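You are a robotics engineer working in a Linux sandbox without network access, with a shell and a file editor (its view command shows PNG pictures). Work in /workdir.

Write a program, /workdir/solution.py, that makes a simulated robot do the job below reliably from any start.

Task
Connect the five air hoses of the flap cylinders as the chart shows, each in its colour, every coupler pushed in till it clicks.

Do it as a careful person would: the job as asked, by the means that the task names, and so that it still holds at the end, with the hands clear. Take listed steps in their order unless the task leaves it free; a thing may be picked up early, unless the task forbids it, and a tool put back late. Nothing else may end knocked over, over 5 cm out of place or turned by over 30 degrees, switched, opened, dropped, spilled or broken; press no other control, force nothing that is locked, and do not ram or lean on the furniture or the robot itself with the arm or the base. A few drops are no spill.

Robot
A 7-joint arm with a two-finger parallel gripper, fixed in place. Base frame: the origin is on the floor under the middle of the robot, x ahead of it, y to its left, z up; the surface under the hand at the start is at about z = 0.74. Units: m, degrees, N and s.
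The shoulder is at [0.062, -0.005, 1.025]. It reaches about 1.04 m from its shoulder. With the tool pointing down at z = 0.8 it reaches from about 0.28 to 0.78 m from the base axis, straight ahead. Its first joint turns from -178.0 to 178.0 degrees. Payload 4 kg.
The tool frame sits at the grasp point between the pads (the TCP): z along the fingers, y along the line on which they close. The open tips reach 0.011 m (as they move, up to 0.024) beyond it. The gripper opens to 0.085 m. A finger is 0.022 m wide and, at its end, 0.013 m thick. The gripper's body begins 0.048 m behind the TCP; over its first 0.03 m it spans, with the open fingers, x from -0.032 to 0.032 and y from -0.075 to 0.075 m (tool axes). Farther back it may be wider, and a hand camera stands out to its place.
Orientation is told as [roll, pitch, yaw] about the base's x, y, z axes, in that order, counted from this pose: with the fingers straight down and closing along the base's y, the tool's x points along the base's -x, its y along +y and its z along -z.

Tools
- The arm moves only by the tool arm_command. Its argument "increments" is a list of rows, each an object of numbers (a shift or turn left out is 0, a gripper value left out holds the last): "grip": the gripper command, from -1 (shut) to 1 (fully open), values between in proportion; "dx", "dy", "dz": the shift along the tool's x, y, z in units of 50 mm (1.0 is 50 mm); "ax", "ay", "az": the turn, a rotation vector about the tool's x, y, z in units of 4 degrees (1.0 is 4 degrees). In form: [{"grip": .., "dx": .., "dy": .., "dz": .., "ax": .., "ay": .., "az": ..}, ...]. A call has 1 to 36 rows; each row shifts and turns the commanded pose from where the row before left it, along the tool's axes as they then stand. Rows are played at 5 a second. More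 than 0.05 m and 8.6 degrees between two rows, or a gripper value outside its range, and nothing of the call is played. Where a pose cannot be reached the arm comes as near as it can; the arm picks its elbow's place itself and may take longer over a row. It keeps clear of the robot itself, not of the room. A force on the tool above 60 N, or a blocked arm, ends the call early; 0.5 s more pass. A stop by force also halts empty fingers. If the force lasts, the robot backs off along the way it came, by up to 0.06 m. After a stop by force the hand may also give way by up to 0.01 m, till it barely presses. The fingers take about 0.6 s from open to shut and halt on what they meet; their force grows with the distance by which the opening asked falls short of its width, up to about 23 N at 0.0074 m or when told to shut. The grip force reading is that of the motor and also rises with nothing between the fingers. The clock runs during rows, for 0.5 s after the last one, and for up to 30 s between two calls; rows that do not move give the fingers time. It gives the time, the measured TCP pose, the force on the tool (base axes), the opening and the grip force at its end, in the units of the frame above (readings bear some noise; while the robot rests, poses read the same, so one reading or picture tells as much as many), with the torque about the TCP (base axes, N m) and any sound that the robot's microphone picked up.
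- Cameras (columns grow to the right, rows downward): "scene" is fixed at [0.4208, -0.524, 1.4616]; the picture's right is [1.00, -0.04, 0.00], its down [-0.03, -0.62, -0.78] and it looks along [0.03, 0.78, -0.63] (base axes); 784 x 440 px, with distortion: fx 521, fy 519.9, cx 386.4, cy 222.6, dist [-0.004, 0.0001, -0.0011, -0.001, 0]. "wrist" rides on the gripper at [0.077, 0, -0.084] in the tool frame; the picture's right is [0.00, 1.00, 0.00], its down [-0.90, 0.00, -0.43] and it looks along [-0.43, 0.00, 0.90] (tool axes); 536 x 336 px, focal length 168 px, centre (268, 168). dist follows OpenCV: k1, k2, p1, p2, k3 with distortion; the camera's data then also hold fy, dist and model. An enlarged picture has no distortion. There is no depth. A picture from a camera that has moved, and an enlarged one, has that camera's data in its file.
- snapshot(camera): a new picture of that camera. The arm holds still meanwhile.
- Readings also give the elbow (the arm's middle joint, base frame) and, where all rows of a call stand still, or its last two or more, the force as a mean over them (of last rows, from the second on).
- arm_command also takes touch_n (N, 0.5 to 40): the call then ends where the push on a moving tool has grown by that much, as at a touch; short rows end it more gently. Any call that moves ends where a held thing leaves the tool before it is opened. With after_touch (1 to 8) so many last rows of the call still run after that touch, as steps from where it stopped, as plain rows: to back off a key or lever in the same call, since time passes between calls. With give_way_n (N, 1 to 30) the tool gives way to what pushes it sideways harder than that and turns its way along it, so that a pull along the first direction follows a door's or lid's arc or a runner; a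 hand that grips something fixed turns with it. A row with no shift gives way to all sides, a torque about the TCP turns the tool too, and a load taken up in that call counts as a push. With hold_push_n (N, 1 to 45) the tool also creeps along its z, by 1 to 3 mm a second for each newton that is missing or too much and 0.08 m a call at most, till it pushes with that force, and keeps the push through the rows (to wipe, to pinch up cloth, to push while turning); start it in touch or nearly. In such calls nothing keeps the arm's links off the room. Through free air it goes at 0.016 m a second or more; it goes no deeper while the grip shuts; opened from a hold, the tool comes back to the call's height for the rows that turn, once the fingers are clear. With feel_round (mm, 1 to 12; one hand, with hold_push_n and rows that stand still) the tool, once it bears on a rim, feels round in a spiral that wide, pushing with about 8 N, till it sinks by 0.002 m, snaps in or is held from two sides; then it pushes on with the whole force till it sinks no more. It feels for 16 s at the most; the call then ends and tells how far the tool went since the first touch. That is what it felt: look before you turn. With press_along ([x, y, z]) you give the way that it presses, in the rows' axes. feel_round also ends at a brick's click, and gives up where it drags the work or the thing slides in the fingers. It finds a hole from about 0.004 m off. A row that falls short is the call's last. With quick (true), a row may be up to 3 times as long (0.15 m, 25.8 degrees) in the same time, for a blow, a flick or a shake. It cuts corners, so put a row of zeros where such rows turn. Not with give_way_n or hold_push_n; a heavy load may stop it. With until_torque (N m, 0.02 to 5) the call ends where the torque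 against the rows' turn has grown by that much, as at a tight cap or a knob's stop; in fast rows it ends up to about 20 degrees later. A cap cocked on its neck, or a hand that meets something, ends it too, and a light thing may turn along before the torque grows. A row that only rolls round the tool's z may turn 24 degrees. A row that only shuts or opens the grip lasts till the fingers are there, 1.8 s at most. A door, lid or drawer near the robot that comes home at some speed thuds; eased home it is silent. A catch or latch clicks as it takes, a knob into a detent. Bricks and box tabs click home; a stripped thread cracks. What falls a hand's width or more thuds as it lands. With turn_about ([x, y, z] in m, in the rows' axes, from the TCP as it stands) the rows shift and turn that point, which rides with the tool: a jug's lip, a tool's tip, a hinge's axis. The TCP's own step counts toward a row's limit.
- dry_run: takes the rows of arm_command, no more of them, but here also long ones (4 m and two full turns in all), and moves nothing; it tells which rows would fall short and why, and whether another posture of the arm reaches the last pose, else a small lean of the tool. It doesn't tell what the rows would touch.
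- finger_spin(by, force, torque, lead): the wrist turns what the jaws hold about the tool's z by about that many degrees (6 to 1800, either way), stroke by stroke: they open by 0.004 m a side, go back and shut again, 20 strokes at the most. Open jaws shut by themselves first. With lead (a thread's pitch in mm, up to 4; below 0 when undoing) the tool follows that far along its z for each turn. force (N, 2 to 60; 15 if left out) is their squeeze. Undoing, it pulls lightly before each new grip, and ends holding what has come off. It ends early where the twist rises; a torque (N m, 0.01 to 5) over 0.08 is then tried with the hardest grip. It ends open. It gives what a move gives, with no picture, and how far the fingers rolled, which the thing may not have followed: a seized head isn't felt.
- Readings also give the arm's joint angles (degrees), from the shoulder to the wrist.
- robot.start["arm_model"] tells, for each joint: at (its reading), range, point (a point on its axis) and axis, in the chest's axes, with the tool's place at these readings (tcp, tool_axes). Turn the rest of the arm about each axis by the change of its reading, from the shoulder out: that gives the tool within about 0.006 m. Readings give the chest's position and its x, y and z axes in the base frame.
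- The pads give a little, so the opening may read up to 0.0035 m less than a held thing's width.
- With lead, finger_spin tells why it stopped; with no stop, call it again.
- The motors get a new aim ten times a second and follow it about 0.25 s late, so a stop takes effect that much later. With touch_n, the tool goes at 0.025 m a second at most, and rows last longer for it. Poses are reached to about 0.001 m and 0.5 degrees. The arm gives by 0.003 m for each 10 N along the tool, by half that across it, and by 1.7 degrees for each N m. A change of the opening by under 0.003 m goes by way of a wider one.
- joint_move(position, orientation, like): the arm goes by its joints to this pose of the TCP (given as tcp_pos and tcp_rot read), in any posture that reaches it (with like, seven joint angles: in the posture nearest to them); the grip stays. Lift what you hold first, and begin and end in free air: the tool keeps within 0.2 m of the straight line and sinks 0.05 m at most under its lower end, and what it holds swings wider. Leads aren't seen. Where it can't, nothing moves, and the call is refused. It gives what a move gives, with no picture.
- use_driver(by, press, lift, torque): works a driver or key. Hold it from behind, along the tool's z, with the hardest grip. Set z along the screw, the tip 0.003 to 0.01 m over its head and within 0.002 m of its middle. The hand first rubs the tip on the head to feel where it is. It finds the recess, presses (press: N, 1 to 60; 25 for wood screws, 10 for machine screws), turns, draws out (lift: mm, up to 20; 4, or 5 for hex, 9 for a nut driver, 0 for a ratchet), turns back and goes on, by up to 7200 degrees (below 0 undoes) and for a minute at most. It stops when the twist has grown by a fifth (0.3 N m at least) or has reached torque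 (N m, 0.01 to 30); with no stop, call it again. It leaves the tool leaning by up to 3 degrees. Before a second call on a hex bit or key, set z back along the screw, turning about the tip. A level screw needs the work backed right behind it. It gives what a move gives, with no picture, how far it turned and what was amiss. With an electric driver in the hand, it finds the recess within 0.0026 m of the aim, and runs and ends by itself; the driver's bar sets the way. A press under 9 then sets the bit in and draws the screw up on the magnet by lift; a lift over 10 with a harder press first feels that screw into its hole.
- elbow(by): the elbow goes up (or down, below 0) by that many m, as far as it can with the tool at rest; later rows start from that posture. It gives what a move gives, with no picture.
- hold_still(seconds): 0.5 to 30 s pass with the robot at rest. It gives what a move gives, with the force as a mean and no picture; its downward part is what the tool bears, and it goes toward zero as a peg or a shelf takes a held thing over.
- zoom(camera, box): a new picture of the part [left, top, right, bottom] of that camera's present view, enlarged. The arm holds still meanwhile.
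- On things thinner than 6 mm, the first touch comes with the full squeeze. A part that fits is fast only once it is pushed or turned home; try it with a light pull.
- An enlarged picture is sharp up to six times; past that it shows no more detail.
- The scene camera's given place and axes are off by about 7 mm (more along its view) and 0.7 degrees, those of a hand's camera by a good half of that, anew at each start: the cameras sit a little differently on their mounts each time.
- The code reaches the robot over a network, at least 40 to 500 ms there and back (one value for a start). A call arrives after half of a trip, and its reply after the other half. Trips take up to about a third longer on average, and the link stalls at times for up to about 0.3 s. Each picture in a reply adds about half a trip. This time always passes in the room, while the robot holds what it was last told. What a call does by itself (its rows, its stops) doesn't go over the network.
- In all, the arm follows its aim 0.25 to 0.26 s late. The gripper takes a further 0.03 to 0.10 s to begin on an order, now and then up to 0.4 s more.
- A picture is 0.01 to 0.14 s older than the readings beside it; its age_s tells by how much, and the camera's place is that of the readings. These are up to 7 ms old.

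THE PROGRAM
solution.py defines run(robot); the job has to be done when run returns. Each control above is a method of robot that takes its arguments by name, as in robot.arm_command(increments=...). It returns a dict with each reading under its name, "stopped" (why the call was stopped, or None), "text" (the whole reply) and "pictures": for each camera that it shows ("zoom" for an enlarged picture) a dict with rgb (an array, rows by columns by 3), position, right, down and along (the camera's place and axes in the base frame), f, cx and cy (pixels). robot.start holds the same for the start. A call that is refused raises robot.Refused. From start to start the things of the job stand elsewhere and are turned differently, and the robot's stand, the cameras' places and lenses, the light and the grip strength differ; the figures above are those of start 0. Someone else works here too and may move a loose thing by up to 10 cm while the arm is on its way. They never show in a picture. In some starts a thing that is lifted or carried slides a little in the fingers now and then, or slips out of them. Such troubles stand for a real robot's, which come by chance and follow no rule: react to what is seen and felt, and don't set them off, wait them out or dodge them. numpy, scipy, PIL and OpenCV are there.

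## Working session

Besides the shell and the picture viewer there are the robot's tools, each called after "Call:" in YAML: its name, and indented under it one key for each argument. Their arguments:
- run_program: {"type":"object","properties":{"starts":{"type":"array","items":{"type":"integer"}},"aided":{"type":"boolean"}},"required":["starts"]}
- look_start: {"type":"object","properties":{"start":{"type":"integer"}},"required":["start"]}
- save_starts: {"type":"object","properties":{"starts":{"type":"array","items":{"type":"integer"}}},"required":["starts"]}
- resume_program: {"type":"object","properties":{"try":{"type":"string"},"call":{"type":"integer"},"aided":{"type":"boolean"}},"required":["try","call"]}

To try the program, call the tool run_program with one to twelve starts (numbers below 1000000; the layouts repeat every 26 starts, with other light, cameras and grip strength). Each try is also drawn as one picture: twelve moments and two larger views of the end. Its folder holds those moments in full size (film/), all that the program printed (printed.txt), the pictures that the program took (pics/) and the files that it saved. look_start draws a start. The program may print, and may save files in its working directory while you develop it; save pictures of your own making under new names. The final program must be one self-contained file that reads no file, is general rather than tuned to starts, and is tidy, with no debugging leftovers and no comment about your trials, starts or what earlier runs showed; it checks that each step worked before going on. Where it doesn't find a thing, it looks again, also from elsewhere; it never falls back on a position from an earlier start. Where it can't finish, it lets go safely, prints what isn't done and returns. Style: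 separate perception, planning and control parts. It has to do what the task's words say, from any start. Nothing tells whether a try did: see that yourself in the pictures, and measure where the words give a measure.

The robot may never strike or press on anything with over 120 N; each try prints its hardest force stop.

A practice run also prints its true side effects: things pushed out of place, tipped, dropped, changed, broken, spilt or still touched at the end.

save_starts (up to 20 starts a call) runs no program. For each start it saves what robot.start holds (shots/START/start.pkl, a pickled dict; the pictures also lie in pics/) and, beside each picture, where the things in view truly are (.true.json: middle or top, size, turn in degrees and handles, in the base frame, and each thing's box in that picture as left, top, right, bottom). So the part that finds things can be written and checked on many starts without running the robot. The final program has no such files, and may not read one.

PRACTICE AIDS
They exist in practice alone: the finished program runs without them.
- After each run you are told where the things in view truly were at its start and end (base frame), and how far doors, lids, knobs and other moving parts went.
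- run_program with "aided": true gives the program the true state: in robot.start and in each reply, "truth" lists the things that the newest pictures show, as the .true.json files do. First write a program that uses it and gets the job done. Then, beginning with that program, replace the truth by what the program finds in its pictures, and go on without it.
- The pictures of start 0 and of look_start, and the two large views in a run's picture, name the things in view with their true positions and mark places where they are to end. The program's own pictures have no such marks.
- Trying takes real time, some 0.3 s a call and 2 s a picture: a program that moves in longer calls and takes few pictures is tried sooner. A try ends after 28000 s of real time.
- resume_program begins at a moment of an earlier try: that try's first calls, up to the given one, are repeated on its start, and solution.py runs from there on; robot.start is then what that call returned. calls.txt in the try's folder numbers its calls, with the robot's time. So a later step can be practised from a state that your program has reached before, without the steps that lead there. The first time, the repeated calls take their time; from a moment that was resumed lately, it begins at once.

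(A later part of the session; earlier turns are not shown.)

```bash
            poses = self.way_to(goal, winding)
            if poses is not None and self.arm.can_follow(poses) and self.arm.play(poses):
                return True
            self.straighten(winding)
        return False

    def views_of(self, target, slants, span, zoom):
        """Pictures of a place along several lines of sight."""
        views = []
        for slant in slants:
            poses = [looking_pose(target, slanted(self.rig, *slant), self.rig.yaw + 90.0 + off, span)
                     for off in (180, 150, -150, 30, -30)]
            usable = [pose for pose in poses if strain(pose) < 0.9 and 25 < winding_of(pose) < 335]
            if usable and self.travel(min(usable, key=lambda pose: abs(winding_of(pose) - self.arm.winding))):
                views.append(self.arm.look(target, zoom))
        return views

    # ---- getting to know the place ---------------------------------------------------

    def find_rig(self):
        arm = self.arm
        scene = View(self.robot.start["pictures"]["scene"])
        self.rig = find_plate([scene], NOMINAL_BENCH_HEIGHT)
        joints = arm.reply["joint angles"]
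        if joints[1] < 0 or abs(joints[2]) > 35 or arm.winding < 180:
            self.straighten(330.0)
        views = []
        for u, v, off, slant in ((-0.19, 0.03, -15, 35), (-0.19, 0.03, -90, 0), (0.0, 0.0, 180, 0),
                                 (0.2, 0.0, 90, 0), (0.2, 0.0, 10, 35), (0.0, 0.0, 35, 35)):
            target = self.rig.to_base([u, v, 0.0])
            if self.travel(looking_pose(target, slanted(self.rig, slant, 0), self.rig.yaw + 90.0 + off, 0.28, 12.0)):
                views.append(arm.look(target, 2.0))
        self.rig, arm.mount, sightings = measure_rig(views, self.rig)
        arm.tint = measure_tint(views)
        print(f"found the rig from {sightings} sightings of its ports")

    def find_links(self):
        for u, slant in ((0.08, (48, 0)), (0.15, (55, 12)), (-0.05, (40, -12))):
            for view in self.views_of(self.rig.to_base([u, 0.22, 0.08]), [slant], 0.52, 1.8):
                self.links = read_chart(view, self.rig)
            if self.links:
                print("the chart shows: " + "; ".join(map(str, self.links)))
                return

    def survey(self, target, slants=((0, 0), (35, 20), (35, -20)), span=0.42):
        """Looks at a part of the bench and renews what is known of the hoses there."""
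        views = self.views_of(target, slants, span, 1.7)
        found = find_hoses(views, self.rig, self.plugged)
        self.views = views
        elsewhere = [hose for hose in self.hoses
                     if np.mean(sum(view.shows(view.project(hose.line)) for view in views) >= 2) < 0.3]
        self.hoses = found + elsewhere
        return found

    # ---- one coupler -----------------------------------------------------------------

    def choose(self, plans):
        """The cheapest plan that the arm can follow from start to end, with its way to the first pose."""
        for plan in unlike(plans)[:12]:
            grasp, seating = plan.grasp, plan.seating
            look = side_look(grasp, self.obstacles(grasp.coupler))
            way = self.way_to(look, winding_of(look, plan.grasp_winding))
            carry = self.carry_way(plan, lifted(grasp, self.rig), plan.grasp_winding, grasp.held, seating)
            if way is not None and carry is not None:
                stays = [[pose] * 4 for pose in (grasp.backed(STAND_OFF), grasp.pose, seating.home, seating.away)]
                if self.arm.can_follow(way + stays[0] + stays[1] + carry + stays[2] + stays[3]):
                    return plan, way
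        raise Setback("no way to take a coupler and bring it to its port")

    def carry_way(self, plan, start, winding, held, seating):
        obstacles = Obstacles(self.rig, self.plugged, [hose for hose in self.hoses if hose is not plan.hose])
        yaw_turn = yaw_change(start, winding, seating.gate, plan.seat_winding)
        poses = route(obstacles, start, seating.gate, yaw_turn, 2 * SLEEVE_RADIUS, held, self.rig.origin[2] + 0.16)
        return None if poses is None else poses + path(seating.gate, seating.hover, step=0.015)

    def sight_coupler(self, grasp):
        """The coupler as two close pictures show it, the second from the stand-off."""
        arm, coupler = self.arm, grasp.coupler
        views = [arm.look(coupler.middle, 3.5)]
        arm.play(path(arm.pose, grasp.backed(STAND_OFF), step=0.025))
        views.append(arm.look(coupler.middle, 4.0))
        seen = fit_coupler(views, coupler)
        if likeness_of(views, seen) < 0.75:
            near = [c for c in find_couplers(views, coupler.colour, self.rig)
                    if distance(c.middle, coupler.middle) < 0.015 and angle_between(c.axis, coupler.axis) < 35]
            if not near:
                raise Setback("the coupler isn't where it was seen")
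            seen = near[0]
        return seen

    def take(self, plan, way):
        """Takes the plan's coupler. Gives the grasp as it was made."""
        arm, grasp = self.arm, plan.grasp
        arm.set_opening(grasp.opening)
        if not arm.play(way):
            raise Setback("the arm was stopped on its way")
        seen = self.sight_coupler(grasp)
        side = turn_onto(grasp.coupler.axis, seen.axis) @ grasp.side
        options = [grasp_of(seen, lean, turn(roll * seen.axis) @ side, self.obstacles(grasp.coupler))
                   for lean, roll in product((grasp.lean, grasp.lean - 4), (0, 4, -4, 8, -8))]
        grasp = min(filter(None, options), key=lambda g: g.cost, default=None)
        if grasp is None:
            raise Setback("there is no room for the fingers")
        if abs(grasp.opening - arm.opening) > 0.003:
            arm.set_opening(grasp.opening)
        arm.play(path(arm.pose, grasp.backed(0.018), step=0.012, turn_step=4.0))
        arm.settle(grasp.backed(0.018), 0.0005)
        if not arm.creep(grasp.pose.place - arm.pose.place, 4.0, 0.004):
            arm.settle(grasp.pose, 0.0007)
        if distance(arm.pose.place, grasp.pose.place) < 0.003:
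            arm.set_opening(0.0)
            if self.holds():
                return replace(grasp, pose=arm.pose)
            arm.set_opening(grasp.opening)
        arm.play(path(arm.pose, grasp.backed(STAND_OFF), step=0.015))
        raise Setback("the fingers didn't get hold of the coupler")

    def holds(self):
        return abs(self.arm.opening - 2 * SLEEVE_RADIUS) < 0.0025

    def see_held(self, held):
        """The coupler in the tool frame as a picture shows it now, or None."""
        if not self.holds():
            return None
        view = self.arm.look(self.arm.pose.to_base(held.middle), 4.7)
        fit = fit_held(view, held.in_base(view.tool()))
        return None if fit is None else fit[0].in_tool(view.tool())

    def tip_depth(self, held, port):
        return self.rig.port(port)[2] - self.arm.pose.to_base(held.at(TIP))[2]

    def enter(self, held, seating):
        """Sets the nipple into the port. Gives the coupler in the tool frame, or None."""
        arm, port, ahead = self.arm, seating.port, level(seating.heading)
        aside = np.cross(UP, ahead)
        for forward, sideways in ((0, 0), (0, 0), (1.3, 0), (-1.3, 0), (0, 1.2), (0, -1.2), (2.6, 0), (-2.6, 0)):
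            held = self.see_held(held)
            if held is None or seating_of(held, port, seating.heading, self.obstacles()) is None:
                return None
            aim = self.rig.port(port) + 0.001 * (forward * ahead + sideways * aside)
            arm.settle(upright_pose(held, seating.heading, aim + 0.003 * UP))
            arm.creep(-0.006 * UP, 3.0, 0.0005)
            if self.tip_depth(held, port) > 0.001:
                arm.creep((self.tip_depth(held, port) - 0.0075) * UP, 7.0, 0.0008)
                if self.tip_depth(held, port) > 0.004:
                    return held
            arm.creep((self.tip_depth(held, port) + 0.012) * UP, 15.0, 0.004)
        return None

    def push_home(self, held, port):
        """Pushes till the coupler clicks, and tries it with a light pull."""
        arm, clicks = self.arm, self.arm.clicks
        for extra in (0.002, 0.004, 0.006):
            arm.creep((self.tip_depth(held, port) + SEATED_HEIGHT - TIP - extra) * UP, 17.0, 0.001)
            if arm.clicks > clicks:
                break
        arm.creep(0.0008 * UP, 15.0)
        fast = arm.creep(0.007 * UP, 8.0 + max(arm.reply["force"][2], 0.0), 0.001)
        return arm.clicks > clicks and fast

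    def lay_back(self, back_way):
        """Takes the coupler back along the way it came and lets go of it on the bench."""
        arm = self.arm
        if arm.opening > 0.003:
            arm.play(path(arm.pose, back_way[0], step=0.015) + back_way)
            arm.creep(-0.09 * UP, 3.0, 0.005)
        arm.set_opening(0.032)
        arm.play(path(arm.pose, clear_of_shoulder(arm.pose.shifted(0.04 * (UP - arm.pose.axes[:, 2]))), step=0.02))

    def plug(self, plan, way):
        """Takes one coupler and plugs it in."""
        arm, port = self.arm, plan.seating.port
        grasp = self.take(plan, way)
        held, up = grasp.held, lifted(grasp, self.rig)
        arm.play(path(arm.pose, up, step=0.02))
        held = self.see_held(held)
        seating = held and seating_of(held, port, plan.seating.heading, self.obstacles())
        carry = seating and self.carry_way(plan, arm.pose, arm.winding, held, seating)
        if not carry:
            self.lay_back([up])
            raise Setback("the coupler doesn't sit well in the fingers")
        held = self.enter(held, seating) if arm.play(carry) else None
        if held is None or not self.push_home(held, port):
            self.lay_back([*carry[::-1], up])
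            raise Setback(f"the coupler didn't go into {port}")
        self.plugged[port] = plan.link.colour
        arm.set_opening(RELEASE_OPENING)
        arm.play(path(arm.pose, seating.away, step=0.015))
        self.hoses.remove(plan.hose)
        print(f"{plan.link.colour} coupler clicked into {port}")

    # ---- all hoses -------------------------------------------------------------------

    def next_links(self):
        """The links to work on now: a half-done one, else the one at the back, else those of one side."""
        open_links = [link for link in self.links if not all(port in self.plugged for port in link.ports)]
        for wanted in (lambda link: any(port in self.plugged for port in link.ports),
                       lambda link: "AIR" in link.ports,
                       lambda link: sum(PORTS[port][0] for port in link.ports) < 0):
            if any(map(wanted, open_links)):
                return list(filter(wanted, open_links))
        return open_links

    def step(self, links):
        ports = [port for port in links[0].ports if port in self.plugged]
        side = np.sign(sum(PORTS[port][0] for port in links[0].ports))
        if ports:
            toward = np.sign(sum(PORTS[port][0] for port in links[0].ports) - 2 * PORTS[ports[0]][0])
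            found = self.survey(self.rig.to_base([PORTS[ports[0]][0] + 0.07 * toward, -0.07, 0.02]))
        else:
            found = self.survey(self.rig.to_base([0.2 * side, -0.11, -0.02]))
        plans = [plan for link in links for hose in found if hose.colour == link.colour and hose.ports == ports
                 for plan in plans_for(link, hose, self.rig, self.plugged, self.hoses)]
        self.plug(*self.choose(plans))

    def run(self):
        self.find_rig()
        self.find_links()
        setbacks = 0
        while (links := self.next_links()) and setbacks < 3:
            try:
                self.step(links)
            except Setback as setback:
                print(setback)
                setbacks += 1
        self.survey(self.rig.to_base([0.0, -0.05, 0.02]))


def run(robot):
    Job(robot).run()
E
cat > t11.py <<'E'
from util import *
import time
S=load()
o,y,off,m=pickle.load(open('cal4.pkl','rb')); rig=S.Rig(o,y,off); tint=S.Tint(np.array([137.5,134.5,127.]),0.1426)
P='/workdir/runs/009_start4/pics/'
links=S.read_chart(S.View(picture(P+'002_zoom.png'),m,tint),rig); print(*links,sep='\n')
vs=[S.View(picture(P+'%03d_zoom.png'%k),m,tint) for k in (20,22,25)]
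t0=time.time(); hs=S.find_hoses(vs,rig,{}); print(time.time()-t0,[(h.colour,len(h.line),len(h.loose)) for h in hs])
for l in links[3:]:
    for h in hs:
        if h.colour==l.colour:
            t0=time.time(); ps=S.unlike(S.plans_for(l,h,rig,{},hs)); print(l,len(ps),time.time()-t0)
            for p in ps[:4]: print('  ',rig.to_rig(p.grasp.coupler.middle).round(3),p.seating.port,p.grasp.lean,p.grasp.opening,round(p.seating.heading-rig.yaw-90),round(p.grasp_winding),round(p.seat_winding),round(p.cost,2),round(p.grasp.cost,2),round(p.seating.cost,2),p.grasp.held.middle.round(4))
m0=pickle.load(open('cal0.pkl','rb'))[0][:6].copy(); m0[3:]=np.degrees(m0[3:])
for k in (11,16,21,27,42):
    v=S.View(picture('/workdir/runs/007_start0/pics/%03d_zoom.png'%k),m0,S.Tint(np.array([151,155,158.]),0.1426))
    g=S.Coupler('red',np.array([0,0,0.0265]),S.unit([0.818,0,0.575])); t0=time.time()
    c,s=S.fit_held(v,g.in_base(v.tool())); h=c.in_tool(v.tool()); print(k,(h.middle*1000).round(2),np.degrees(np.arcsin(h.axis[1:])).round(2),round(s,3),c.middle.round(4),c.axis.round(3),time.time()-t0)
E
python3 t11.py
```

```text
yellow hose from left ROD to A
blue hose from left REAR to B
red hose from IN to AIR
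yellow hose from C to right ROD
blue hose from D to right REAR
3.2048439979553223 [('blue', 43, 2), ('yellow', 43, 2), ('yellow', 16, 1)]
yellow hose from C to right ROD 10 0.9524226188659668
   [-0.009 -0.146 -0.041] C 45.0 0.032 -70 309 271 1.81 0.11 0.0 [0.0003 0.     0.0254]
   [-0.009 -0.146 -0.041] C 45.0 0.032 -50 309 293 1.98 0.11 0.0 [0.0003 0.     0.0254]
   [-0.009 -0.146 -0.041] C 45.0 0.032 -90 309 252 2.07 0.11 0.0 [0.0003 0.     0.0254]
   [-0.009 -0.146 -0.041] C 45.0 0.032 -30 309 319 2.58 0.11 0.0 [0.0003 0.     0.0254]
yellow hose from C to right ROD 0 0.09175300598144531
blue hose from D to right REAR 14 1.149078130722046
   [ 0.45  -0.128 -0.042] D 45.0 0.032 -50 117 298 1.67 0.19 0.0 [-0.0002 -0.      0.0258]
   [ 0.45  -0.128 -0.042] D 45.0 0.032 -30 117 326 1.87 0.19 0.0 [-0.0002 -0.      0.0258]
   [ 0.45  -0.128 -0.042] D 45.0 0.032 -70 117 275 1.9 0.19 0.0 [-0.0002 -0.      0.0258]
   [ 0.45  -0.128 -0.042] D 45.0 0.032 -20 117 342 2.14 0.19 0.0 [-0.0002 -0.      0.0258]Traceback (most recent call last):
  File "/workdir/dev/t11.py", line 18, in <module>
    c,s=S.fit_held(v,g.in_base(v.tool())); h=c.in_tool(v.tool()); print(k,(h.middle*1000).round(2),np.degrees(np.arcsin(h.axis[1:])).round(2),round(s,3),c.middle.round(4),c.axis.round(3),time.time()-t0)
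    ^^^
TypeError: cannot unpack non-iterable NoneType object
```

```bash
cd /workdir; wc -l dev/src/*.py; cat dev/src/10_base.py dev/src/20_view.py
```

```text
  246 dev/src/10_base.py
  283 dev/src/20_view.py
  280 dev/src/30_coupler.py
   98 dev/src/40_room.py
   70 dev/src/50_path.py
  230 dev/src/55_grasp.py
   93 dev/src/60_arm.py
  265 dev/src/70_job.py
 1565 total
"""Connects the five air hoses of the flap cylinders as the chart shows.

The file has four parts: the shapes of the things, perception, planning and control.
Lengths are in metres, angles in degrees and forces in newtons.
"""
from dataclasses import astuple, dataclass, field
from functools import cached_property, lru_cache
from itertools import product

import cv2
import numpy as np
from scipy import ndimage
from scipy.optimize import least_squares, minimize
from scipy.spatial.transform import Rotation

# ======================================================================================
# Shapes of the things
# ======================================================================================

# The rig's own frame has its origin in the mouth of the port IN; u runs to the right along
# the row of ports, v away from the robot and z up.
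PORTS = {
    "left ROD": (-0.305, 0.0), "left REAR": (-0.185, 0.0),
    "A": (-0.088, 0.0), "B": (-0.044, 0.0), "IN": (0.0, 0.0), "C": (0.044, 0.0), "D": (0.088, 0.0),
    "right REAR": (0.185, 0.0), "right ROD": (0.305, 0.0),
    "AIR": (-0.165, 0.095),
}
RING_INNER, RING_OUTER = 0.0084, 0.012
BENCH_Z, PLATE_Z = -0.0495, -0.0435
NOMINAL_BENCH_HEIGHT = 0.74
PLATE = (-0.405, 0.405, -0.055, 0.125)
CHART_FOOT, CHART_LEAN = 0.15, 0.36

# Solid parts as (u from, u to, v from, v to, top).
RIG_PARTS = [
    (*PLATE, PLATE_Z),
    (-0.110, 0.110, -0.021, 0.021, 0.0),       # valve block
    (-0.102, 0.102, 0.021, 0.076, 0.0),        # its solenoids
    (-0.325, -0.165, -0.020, 0.020, 0.0),      # cylinders
    (0.165, 0.325, -0.020, 0.020, 0.0),
    (-0.390, -0.325, -0.013, 0.013, -0.008),   # their rods
    (0.325, 0.390, -0.013, 0.013, -0.008),
    (-0.245, -0.144, 0.072, 0.118, 0.0),       # regulator
    (-0.236, -0.198, 0.077, 0.113, 0.030),     # its knob
    (-0.234, -0.196, 0.058, 0.072, 0.008),     # its gauge
]
RIG_BOXES = np.array([[(u0, v0, -1.0), (u1, v1, top)] for u0, u1, v0, v1, top in RIG_PARTS])

# A coupler along its axis, counted from its middle toward its tip.
TIP, NUT_FACE, SLEEVE_FRONT, SLEEVE_BACK, CONE_BACK = 0.0235, 0.0105, 0.0015, -0.0175, -0.0235
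SLEEVE_RADIUS, CONE_RADIUS, HOSE_RADIUS = 0.007, 0.0039, 0.003
TAPER, NIPPLE_RADIUS, TIP_RADIUS = 0.021, 0.0035, 0.0022
SEATED_HEIGHT = 0.0118
HOSE_LENGTH = 0.338
COLOURS = ("red", "blue", "yellow")

# The hand in the tool frame.
TOOL_DOWN = np.diag([-1.0, 1.0, -1.0])
CAMERA_PLACE = np.array([0.0768, 0.0, -0.0841])
CAMERA_AXES = np.array([[0.0, 1.0, 0.0], [-0.9025, 0.0, -0.4307], [-0.4307, 0.0, 0.9025]]).T
FULL_OPENING = 0.0854
PAD_HALF_WIDTH, PAD_END = 0.011, 0.0238
WRIST_BEHIND_TCP = 0.3095

SHOULDER = np.array([0.06, 0.0, 1.025])
UPPER_ARM, FOREARM = 0.421, 0.314

UP = np.array([0.0, 0.0, 1.0])


# ======================================================================================
# Geometry
# ======================================================================================

def unit(v):
    v = np.asarray(v, float)
    return v / np.maximum(np.linalg.norm(v, axis=-1, keepdims=True), 1e-12)


def turn(rotation_vector):
    """The matrix of a rotation vector in degrees."""
    return Rotation.from_rotvec(rotation_vector, degrees=True).as_matrix()


def level(azimuth):
    return np.array([np.cos(np.radians(azimuth)), np.sin(np.radians(azimuth)), 0.0])


def azimuth_of(v):
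    return float(np.degrees(np.arctan2(v[1], v[0])))


def angle_between(a, b):
    return float(np.degrees(np.arccos(np.clip(unit(a) @ unit(b), -1.0, 1.0))))


def wrapped(angle):
    return (angle + 180.0) % 360.0 - 180.0


def ramp(x, zero, one):
    """Rises from 0 where x is at the first value to 1 where it is at the second."""
    return np.clip((x - zero) / (one - zero), 0.0, 1.0)


def dot(a, b):
    return np.sum(a * b, axis=-1)


def distance(a, b):
    return np.linalg.norm(np.subtract(a, b), axis=-1)


def box_distance(points, boxes):
    """The distance of points from the nearest of boxes (low corner, high corner); below zero inside."""
    out = np.maximum(boxes[:, 0] - points[..., None, :], points[..., None, :] - boxes[:, 1])
    beyond = np.maximum(out, 0.0)
    return (np.sqrt(np.einsum("...k,...k", beyond, beyond)) + np.minimum(out.max(axis=-1), 0.0)).min(axis=-1)


def turn_onto(a, b):
    """The least rotation that takes direction a to direction b."""
    return turn(unit(np.cross(a, b)) * angle_between(a, b))


def across(axis):
    """Two unit vectors at right angles to an axis (or to each of an array of axes)."""
    axis = np.asarray(axis, float)
    helper = np.where(np.abs(axis[..., 2:]) < 0.9, UP, np.array([1.0, 0.0, 0.0]))
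    first = unit(np.cross(axis, helper))
    return first, np.cross(axis, first)


def spread_directions(count):
    """Unit vectors spread evenly over the sphere."""
    k = np.arange(count) + 0.5
    z, phi = 1 - 2 * k / count, np.pi * (1 + 5 ** 0.5) * k
    return np.column_stack([np.sqrt(1 - z * z) * np.cos(phi), np.sqrt(1 - z * z) * np.sin(phi), z])


@dataclass
class Pose:
    """A pose of the tool: the place of the TCP and the tool's axes as columns."""
    place: np.ndarray
    axes: np.ndarray

    @classmethod
    def read(cls, reply):
        rotation = Rotation.from_euler("xyz", reply["tcp_rot"], degrees=True).as_matrix()
        return cls(np.array(reply["tcp_pos"], float), rotation @ TOOL_DOWN)

    @classmethod
    def compose(cls, place, yaw, swing):
        """The tool turned by yaw about the vertical, then swung by a level rotation vector."""
        return cls(np.asarray(place, float), turn(swing) @ turn(yaw * UP) @ TOOL_DOWN)

    def yaw_and_swing(self):
        fingers = self.axes[:, 2]
        swing = unit(np.cross(-UP, fingers)) * angle_between(-UP, fingers)
        return azimuth_of(-(turn(-swing) @ self.axes[:, 0])), swing

    def shifted(self, shift):
        return Pose(self.place + shift, self.axes)

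    def to_base(self, points):
        return self.place + np.asarray(points) @ self.axes.T

    def to_tool(self, points):
        return (np.asarray(points) - self.place) @ self.axes

    def wrist(self):
        return self.place - WRIST_BEHIND_TCP * self.axes[:, 2]


@dataclass
class Rig:
    """Where the plate with the ports stands, and each port's measured offset from the drawing."""
    origin: np.ndarray
    yaw: float
    offsets: dict = field(default_factory=dict)

    def __post_init__(self):
        self.axes = turn(self.yaw * UP)
        self.right, self.back = self.axes[:, 0], self.axes[:, 1]

    def to_base(self, points):
        return self.origin + np.asarray(points, float) @ self.axes.T

    def to_rig(self, points):
        return (np.asarray(points) - self.origin) @ self.axes

    def port(self, name):
        return self.to_base([*PORTS[name], 0.0]) + self.offsets.get(name, 0.0)

    def seated(self, name, colour):
        """A coupler as it sits in a port."""
        return Coupler(colour, self.port(name) + SEATED_HEIGHT * UP, -UP)

    def clearance(self, points):
        """The distance of points from the bench and the rig; below zero inside them."""
        local = self.to_rig(points)
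        return np.minimum(box_distance(local, RIG_BOXES), local[..., 2] - BENCH_Z)

    def chart_clearance(self, points):
        """The distance of points from the strip behind the plate in which the chart stands."""
        local = self.to_rig(points)
        height = local[..., 2] - BENCH_Z
        return np.maximum(CHART_FOOT + CHART_LEAN * height - local[..., 1], height - 0.27)


@dataclass(eq=False)
class Coupler:
    """A coupler by its middle and the direction in which its tip points."""
    colour: str
    middle: np.ndarray
    axis: np.ndarray

    def at(self, along):
        return self.middle + np.multiply.outer(along, self.axis)

    def in_base(self, pose):
        return Coupler(self.colour, pose.to_base(self.middle), pose.axes @ self.axis)

    def in_tool(self, pose):
        return Coupler(self.colour, pose.to_tool(self.middle), self.axis @ pose.axes)


@dataclass(eq=False)
class Hose:
    """What is seen of a hose: its line, its loose couplers and the ports that it is plugged into."""
    colour: str
    line: np.ndarray
    loose: list
    ports: list


@dataclass(frozen=True)
class Link:
    """A line of the chart."""
    colour: str
    ports: tuple

    def __str__(self):
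        return f"{self.colour} hose from {self.ports[0]} to {self.ports[1]}"


# ======================================================================================
# Perception: pictures
# ======================================================================================

@dataclass
class Tint:
    """How a camera shows grey, and the hue in which it shows the blue plate."""
    white: np.ndarray
    plate_hue: float = 0.14


class View:
    """A picture with its camera; mount is that camera's error (shift, then rotation vector)."""

    def __init__(self, picture, mount=None, tint=None):
        self.picture = picture
        self.rgb = np.asarray(picture["rgb"], np.float32)
        self.grey = self.rgb.mean(axis=2)
        self.height, self.width = self.grey.shape
        self.tint = tint or Tint(white_of(self.rgb))
        self.focal = np.array([picture["f"], picture.get("fy", picture["f"])], float)
        self.centre = np.array([picture["cx"], picture["cy"]], float) - 0.5
        self.distortion = picture.get("dist")
        left, _, right = np.linalg.svd(np.column_stack([picture[k] for k in ("right", "down", "along")]))
        self.given = np.array(picture["position"], float), left @ right
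        self.remount(np.zeros(6) if mount is None else mount)

    def remount(self, mount):
        place, axes = self.given
        self.place, self.axes = place + axes @ mount[:3], axes @ turn(mount[3:])

    def tool(self):
        """The tool's pose when a picture of the wrist camera was taken."""
        place, axes = self.given
        tool_axes = axes @ CAMERA_AXES.T
        return Pose(place - tool_axes @ CAMERA_PLACE, tool_axes)

    def depth(self, points):
        return (points - self.place) @ self.axes[:, 2]

    def project(self, points):
        local = (np.asarray(points) - self.place) @ self.axes
        flat = local[..., :2] / np.maximum(local[..., 2:], 1e-3)
        if self.distortion is not None:
            k1, k2, p1, p2, k3 = self.distortion
            x, y = np.clip(flat[..., 0], -1.5, 1.5), np.clip(flat[..., 1], -1.5, 1.5)
            r2 = x * x + y * y
            gain = 1 + r2 * (k1 + r2 * (k2 + r2 * k3))
            flat = np.stack([x * gain + 2 * p1 * x * y + p2 * (r2 + 2 * x * x),
                             y * gain + p1 * (r2 + 2 * y * y) + 2 * p2 * x * y], axis=-1)
        return flat * self.focal + self.centre

    def rays(self, pixels):
        flat = (np.asarray(pixels, float) - self.centre) / self.focal
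        return unit(np.concatenate([flat, np.ones_like(flat[..., :1])], axis=-1) @ self.axes.T)

    def shows(self, pixels, margin=0.0):
        x, y = pixels[..., 0], pixels[..., 1]
        return (x >= margin) & (x <= self.width - 1 - margin) & (y >= margin) & (y <= self.height - 1 - margin)

    def pixel_size(self, points):
        return self.depth(points) / self.focal[0]

    @cached_property
    def light(self):
        """The red, green and blue light, as shares of that of a grey surface."""
        return np.moveaxis(cv2.GaussianBlur((self.rgb / np.float32(self.tint.white)) ** 2.2, (0, 0), 0.6), -1, 0)

    @cached_property
    def blue_hue(self):
        red, green, blue = self.light
        return (green - red) / np.maximum(blue - red, 1e-3)

    @cached_property
    def colours(self):
        """For each colour of hose, how surely each pixel has it (0 to 1)."""
        red, green, blue = self.light
        warm_hue = (green - blue) / np.maximum(red - blue, 1e-3)
        greener = cv2.medianBlur(self.blue_hue, 3) - self.tint.plate_hue
        maps = {
            "red": ramp((red - green) / (red + 0.02), 0.3, 0.6) * ramp(np.abs(warm_hue), 0.3, 0.15),
            "yellow": ramp((red - blue) / (red + 0.03), 0.3, 0.6) * ramp(np.abs(warm_hue - 0.62), 0.35, 0.25),
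            "blue": ramp((blue - red) / (blue + 0.04), 0.3, 0.6) * ramp(greener, 0.02, 0.045) * ramp(greener, 0.3, 0.2),
        }
        return {colour: values.astype(np.float32) for colour, values in maps.items()}

    @cached_property
    def hose_maps(self):
        """For each colour, maps that peak along its hoses and along the hoses that may cover them."""
        soft = {colour: cv2.GaussianBlur(values, (0, 0), 1.6) for colour, values in self.colours.items()}
        return {colour: (soft[colour], sum(soft.values()) - soft[colour]) for colour in soft}

    @cached_property
    def smooth(self):
        return cv2.GaussianBlur(self.rgb, (0, 0), 0.8)

    def colour_at(self, colour, points):
        """How surely the points show the colour, and whether they are in the picture."""
        pixels = self.project(points)
        return sample(self.colours[colour], pixels), self.shows(pixels) & (self.depth(points) > 0.03)


def sample(image, pixels, interpolation=cv2.INTER_LINEAR):
    """The image's values at fractional pixels; outside it, those of its border."""
    shape = pixels.shape[:-1]
    flat = np.clip(pixels.reshape(-1, 2), -1e4, 1e4).astype(np.float32)
    padded = np.resize(flat, (len(flat) // 256 + 1, 256, 2))
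    values = cv2.remap(image, padded, None, interpolation, borderMode=cv2.BORDER_REPLICATE)
    return values.reshape(-1, *image.shape[2:])[:len(flat)].reshape(*shape, *image.shape[2:])


def white_of(rgb):
    """The colour of the grey surfaces in a picture."""
    pixels = rgb.reshape(-1, 3)
    bright = pixels.mean(axis=1)
    grey = (np.ptp(pixels, axis=1) < 0.35 * bright) & (bright > 0.6 * np.percentile(bright, 90)) & (bright < 240)
    return np.median(pixels[grey] if grey.sum() > 100 else pixels, axis=0).clip(1.0)


def plane_grid(origin, first, second, steps_first, steps_second):
    """Points of a plane, as rows along second by columns along first."""
    return origin + steps_first[None, :, None] * first + steps_second[:, None, None] * second


# ======================================================================================
# Perception: the rig
# ======================================================================================

def find_plate(views, bench_height):
    """The rig's rough pose from its dark blue plate, or None."""
    cell = 0.005
    steps = np.arange(-1.1, 1.1, cell)
    grid = plane_grid((bench_height + PLATE_Z - BENCH_Z) * UP, level(0), level(90), steps, steps)
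    votes = np.zeros(grid.shape[:2], np.float32)
    for view in views:
        red, green, blue = np.moveaxis(view.rgb / view.tint.white, -1, 0)
        plate = ((blue > 2.2 * red + 0.04) & (blue > 1.6 * green)).astype(np.float32)
        pixels = view.project(grid)
        votes = np.maximum(votes, sample(plate, pixels) * view.shows(pixels))
    half = np.arange(-0.46, 0.461, cell)
    x, y = np.meshgrid(half, half)
    middle = (PLATE[2] + PLATE[3]) / 2

    def match(yaw):
        u, v = x * level(yaw)[0] + y * level(yaw)[1], y * level(yaw)[0] - x * level(yaw)[1]
        beyond = np.maximum(np.abs(u) - PLATE[1], np.abs(v) - (PLATE[3] - middle))
        kernel = np.where(beyond < 0, 1.0, np.where(beyond < 0.03, -0.7, 0.0)) * (beyond > -0.03)
        score = cv2.filter2D(votes, -1, kernel.astype(np.float32)) / kernel.clip(0).sum()
        row, column = np.unravel_index(score.argmax(), score.shape)
        return score.max(), yaw, grid[row, column]

    rough = max(map(match, np.arange(0, 180, 4.0)), key=lambda m: m[0])
    score, yaw, centre = max(map(match, rough[1] + np.arange(-3, 3.1, 0.5)), key=lambda m: m[0])
    if score < 0.25:
        return None
    if level(yaw + 90) @ centre < 0:
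        yaw += 180
    return Rig(centre - middle * level(yaw + 90) - PLATE_Z * UP, wrapped(yaw))


def ring_scores(view, guess, reach, cell):
    """How well a port's dark ring fits at each level shift from the guess, as rows of y by columns of x."""
    rim = 0.015
    steps = np.arange(-int(rim / cell), int(rim / cell) + 1) * cell
    radius = np.hypot(*np.meshgrid(steps, steps))
    ring = np.clip((RING_OUTER - radius) / cell + 0.5, 0, 1) * np.clip((radius - RING_INNER) / cell + 0.5, 0, 1)
    used = (radius < rim) & (radius > 0.006)
    wide = np.arange(-int((rim + reach) / cell), int((rim + reach) / cell) + 1) * cell
    patch = sample(view.grey, view.project(plane_grid(guess, level(0), level(90), wide, wide)))
    score = cv2.matchTemplate(patch, (1 - ring).astype(np.float32), cv2.TM_CCOEFF_NORMED,
                              mask=used.astype(np.float32))
    return np.where(np.abs(score) <= 1.0, score, 0.0)


def find_ring(view, guess, reach):
    """The pixel of the port's dark ring that lies within reach of the guess, or None."""
    cell = 0.0004
    if not view.shows(view.project(guess + 0.015 * np.array([level(a) for a in range(0, 360, 45)]))).all():
        return None
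    score = ring_scores(view, guess, reach, cell)
    row, column = np.unravel_index(score.argmax(), score.shape)
    if score.max() < 0.7 or not (0 < row < len(score) - 1 and 0 < column < len(score) - 1):
        return None

    def peak(before, at, after):
        return 0.5 * (before - after) / (before - 2 * at + after)

    found = np.array([column + peak(*score[row, column - 1:column + 2]),
                      row + peak(*score[row - 1:row + 2, column])]) - (len(score) - 1) / 2
    return view.project(guess + np.append(found * cell, 0.0))


def centred_on_ports(views, rig):
    """The rig shifted and turned to where the most rings lie near its ports."""
    cell = 0.001

    def match(yaw):
        trial = Rig(rig.origin, yaw)
        votes = sum(ndimage.maximum_filter((ring_scores(view, trial.port(name), 0.07, cell) - 0.6).clip(0), 11)
                    for view in views for name in PORTS if view.shows(view.project(trial.port(name)), -60))
        votes = ndimage.gaussian_filter(votes, 3.0)
        shift = np.array(np.unravel_index(votes.argmax(), votes.shape))[::-1] - (len(votes) - 1) / 2
        return votes.max(), Rig(rig.origin + np.append(shift * cell, 0.0), yaw)

    return max(map(match, rig.yaw + np.array([-3.0, -1.5, 0.0, 1.5, 3.0])), key=lambda m: m[0])[1]


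def measure_rig(views, rig):
    """Fits the ports and the wrist camera's mount to pictures of the ports from several sides.

    Gives the rig, the mount and the number of sightings that agree with the fit.
    """
    names, mount, agreeing = list(PORTS), np.zeros(6), 0
    rig = centred_on_ports(views, rig)
    for reach, slack in ((0.016, 1e-5), (0.008, 1e-4), (0.003, 4e-4)):
        sightings = [(view, name, pixel) for view in views for name in names
                     if (pixel := find_ring(view, rig.port(name), reach)) is not None]
        if len(sightings) < 8:
            return rig, mount, 0

        def unpack(x):
            return Rig(x[6:9], x[9], dict(zip(names, slack * x[10:].reshape(-1, 3))))

        def misfit(x):
            for view in views:
                view.remount(x[:6])
            trial = unpack(x)
            errors = [(view.project(trial.port(name)) - pixel) / 0.25 for view, name, pixel in sightings]
            return np.concatenate([*errors, x[:3] / 0.006, x[3:6] / 0.6, x[10:]])

        start = np.concatenate([mount, rig.origin, [rig.yaw], np.zeros(3 * len(names))])
        scale = np.concatenate([[1e-3] * 3, [0.1] * 3, [1e-3] * 3, [0.1], np.ones(3 * len(names))])
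        fit = least_squares(misfit, start, x_scale=scale, loss="soft_l1")
        errors = np.linalg.norm(misfit(fit.x)[:2 * len(sightings)].reshape(-1, 2), axis=1)
        rig, mount, agreeing = unpack(fit.x), fit.x[:6], int((errors < 3.0).sum())
    return rig, mount, agreeing


def measure_tint(views):
    """The tint that the pictures of the plate have in common."""
    white = np.median([view.tint.white for view in views], axis=0)
    hues = []
    for view in views:
        view = View(view.picture, tint=Tint(white))
        red, _, blue = view.light
        hues.append(view.blue_hue[blue > 4 * red + 0.15])
    return Tint(white, float(np.median(np.concatenate(hues))))


# ======================================================================================
# Perception: the chart
# ======================================================================================

def read_chart(view, rig):
    """The five links that the chart shows, or None.

    Its lines end in dots: nine in a row, in the order of the ports, and the regulator's above them.
    """
    face = plane_grid(rig.to_base([0.0, CHART_FOOT, BENCH_Z]), rig.right, unit(UP + CHART_LEAN * rig.back),
                      np.arange(-0.35, 0.45, 0.001), np.arange(0.06, 0.36, 0.001))
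    dots = []
    for colour in COLOURS:
        values, shown = view.colour_at(colour, face)
        mask = (values > 0.4) & shown
        thickness = ndimage.gaussian_filter(mask.astype(float), 4.0)
        lines, count = ndimage.label(ndimage.distance_transform_edt(~mask) < 10)
        for line in range(1, count + 1):
            pixels = np.argwhere(mask & (lines == line))
            if len(pixels) > 300:
                first = pixels[thickness[tuple(pixels.T)].argmax()]
                rest = pixels[distance(pixels, first) > 20]
                dots += [(*dot_at, colour, line) for dot_at in (first, rest[thickness[tuple(rest.T)].argmax()])]
    if len(dots) != len(PORTS):
        return None
    *row, top = sorted(dots)
    if row[-1][0] - row[0][0] > 40 or top[0] - row[-1][0] < 40:
        return None
    ends = {}
    for name, (_, _, colour, line) in zip(PORTS, [*sorted(row, key=lambda d: d[1]), top]):
        ends.setdefault((colour, line), []).append(name)
    return [Link(colour, tuple(ports)) for (colour, _), ports in ends.items()]
```

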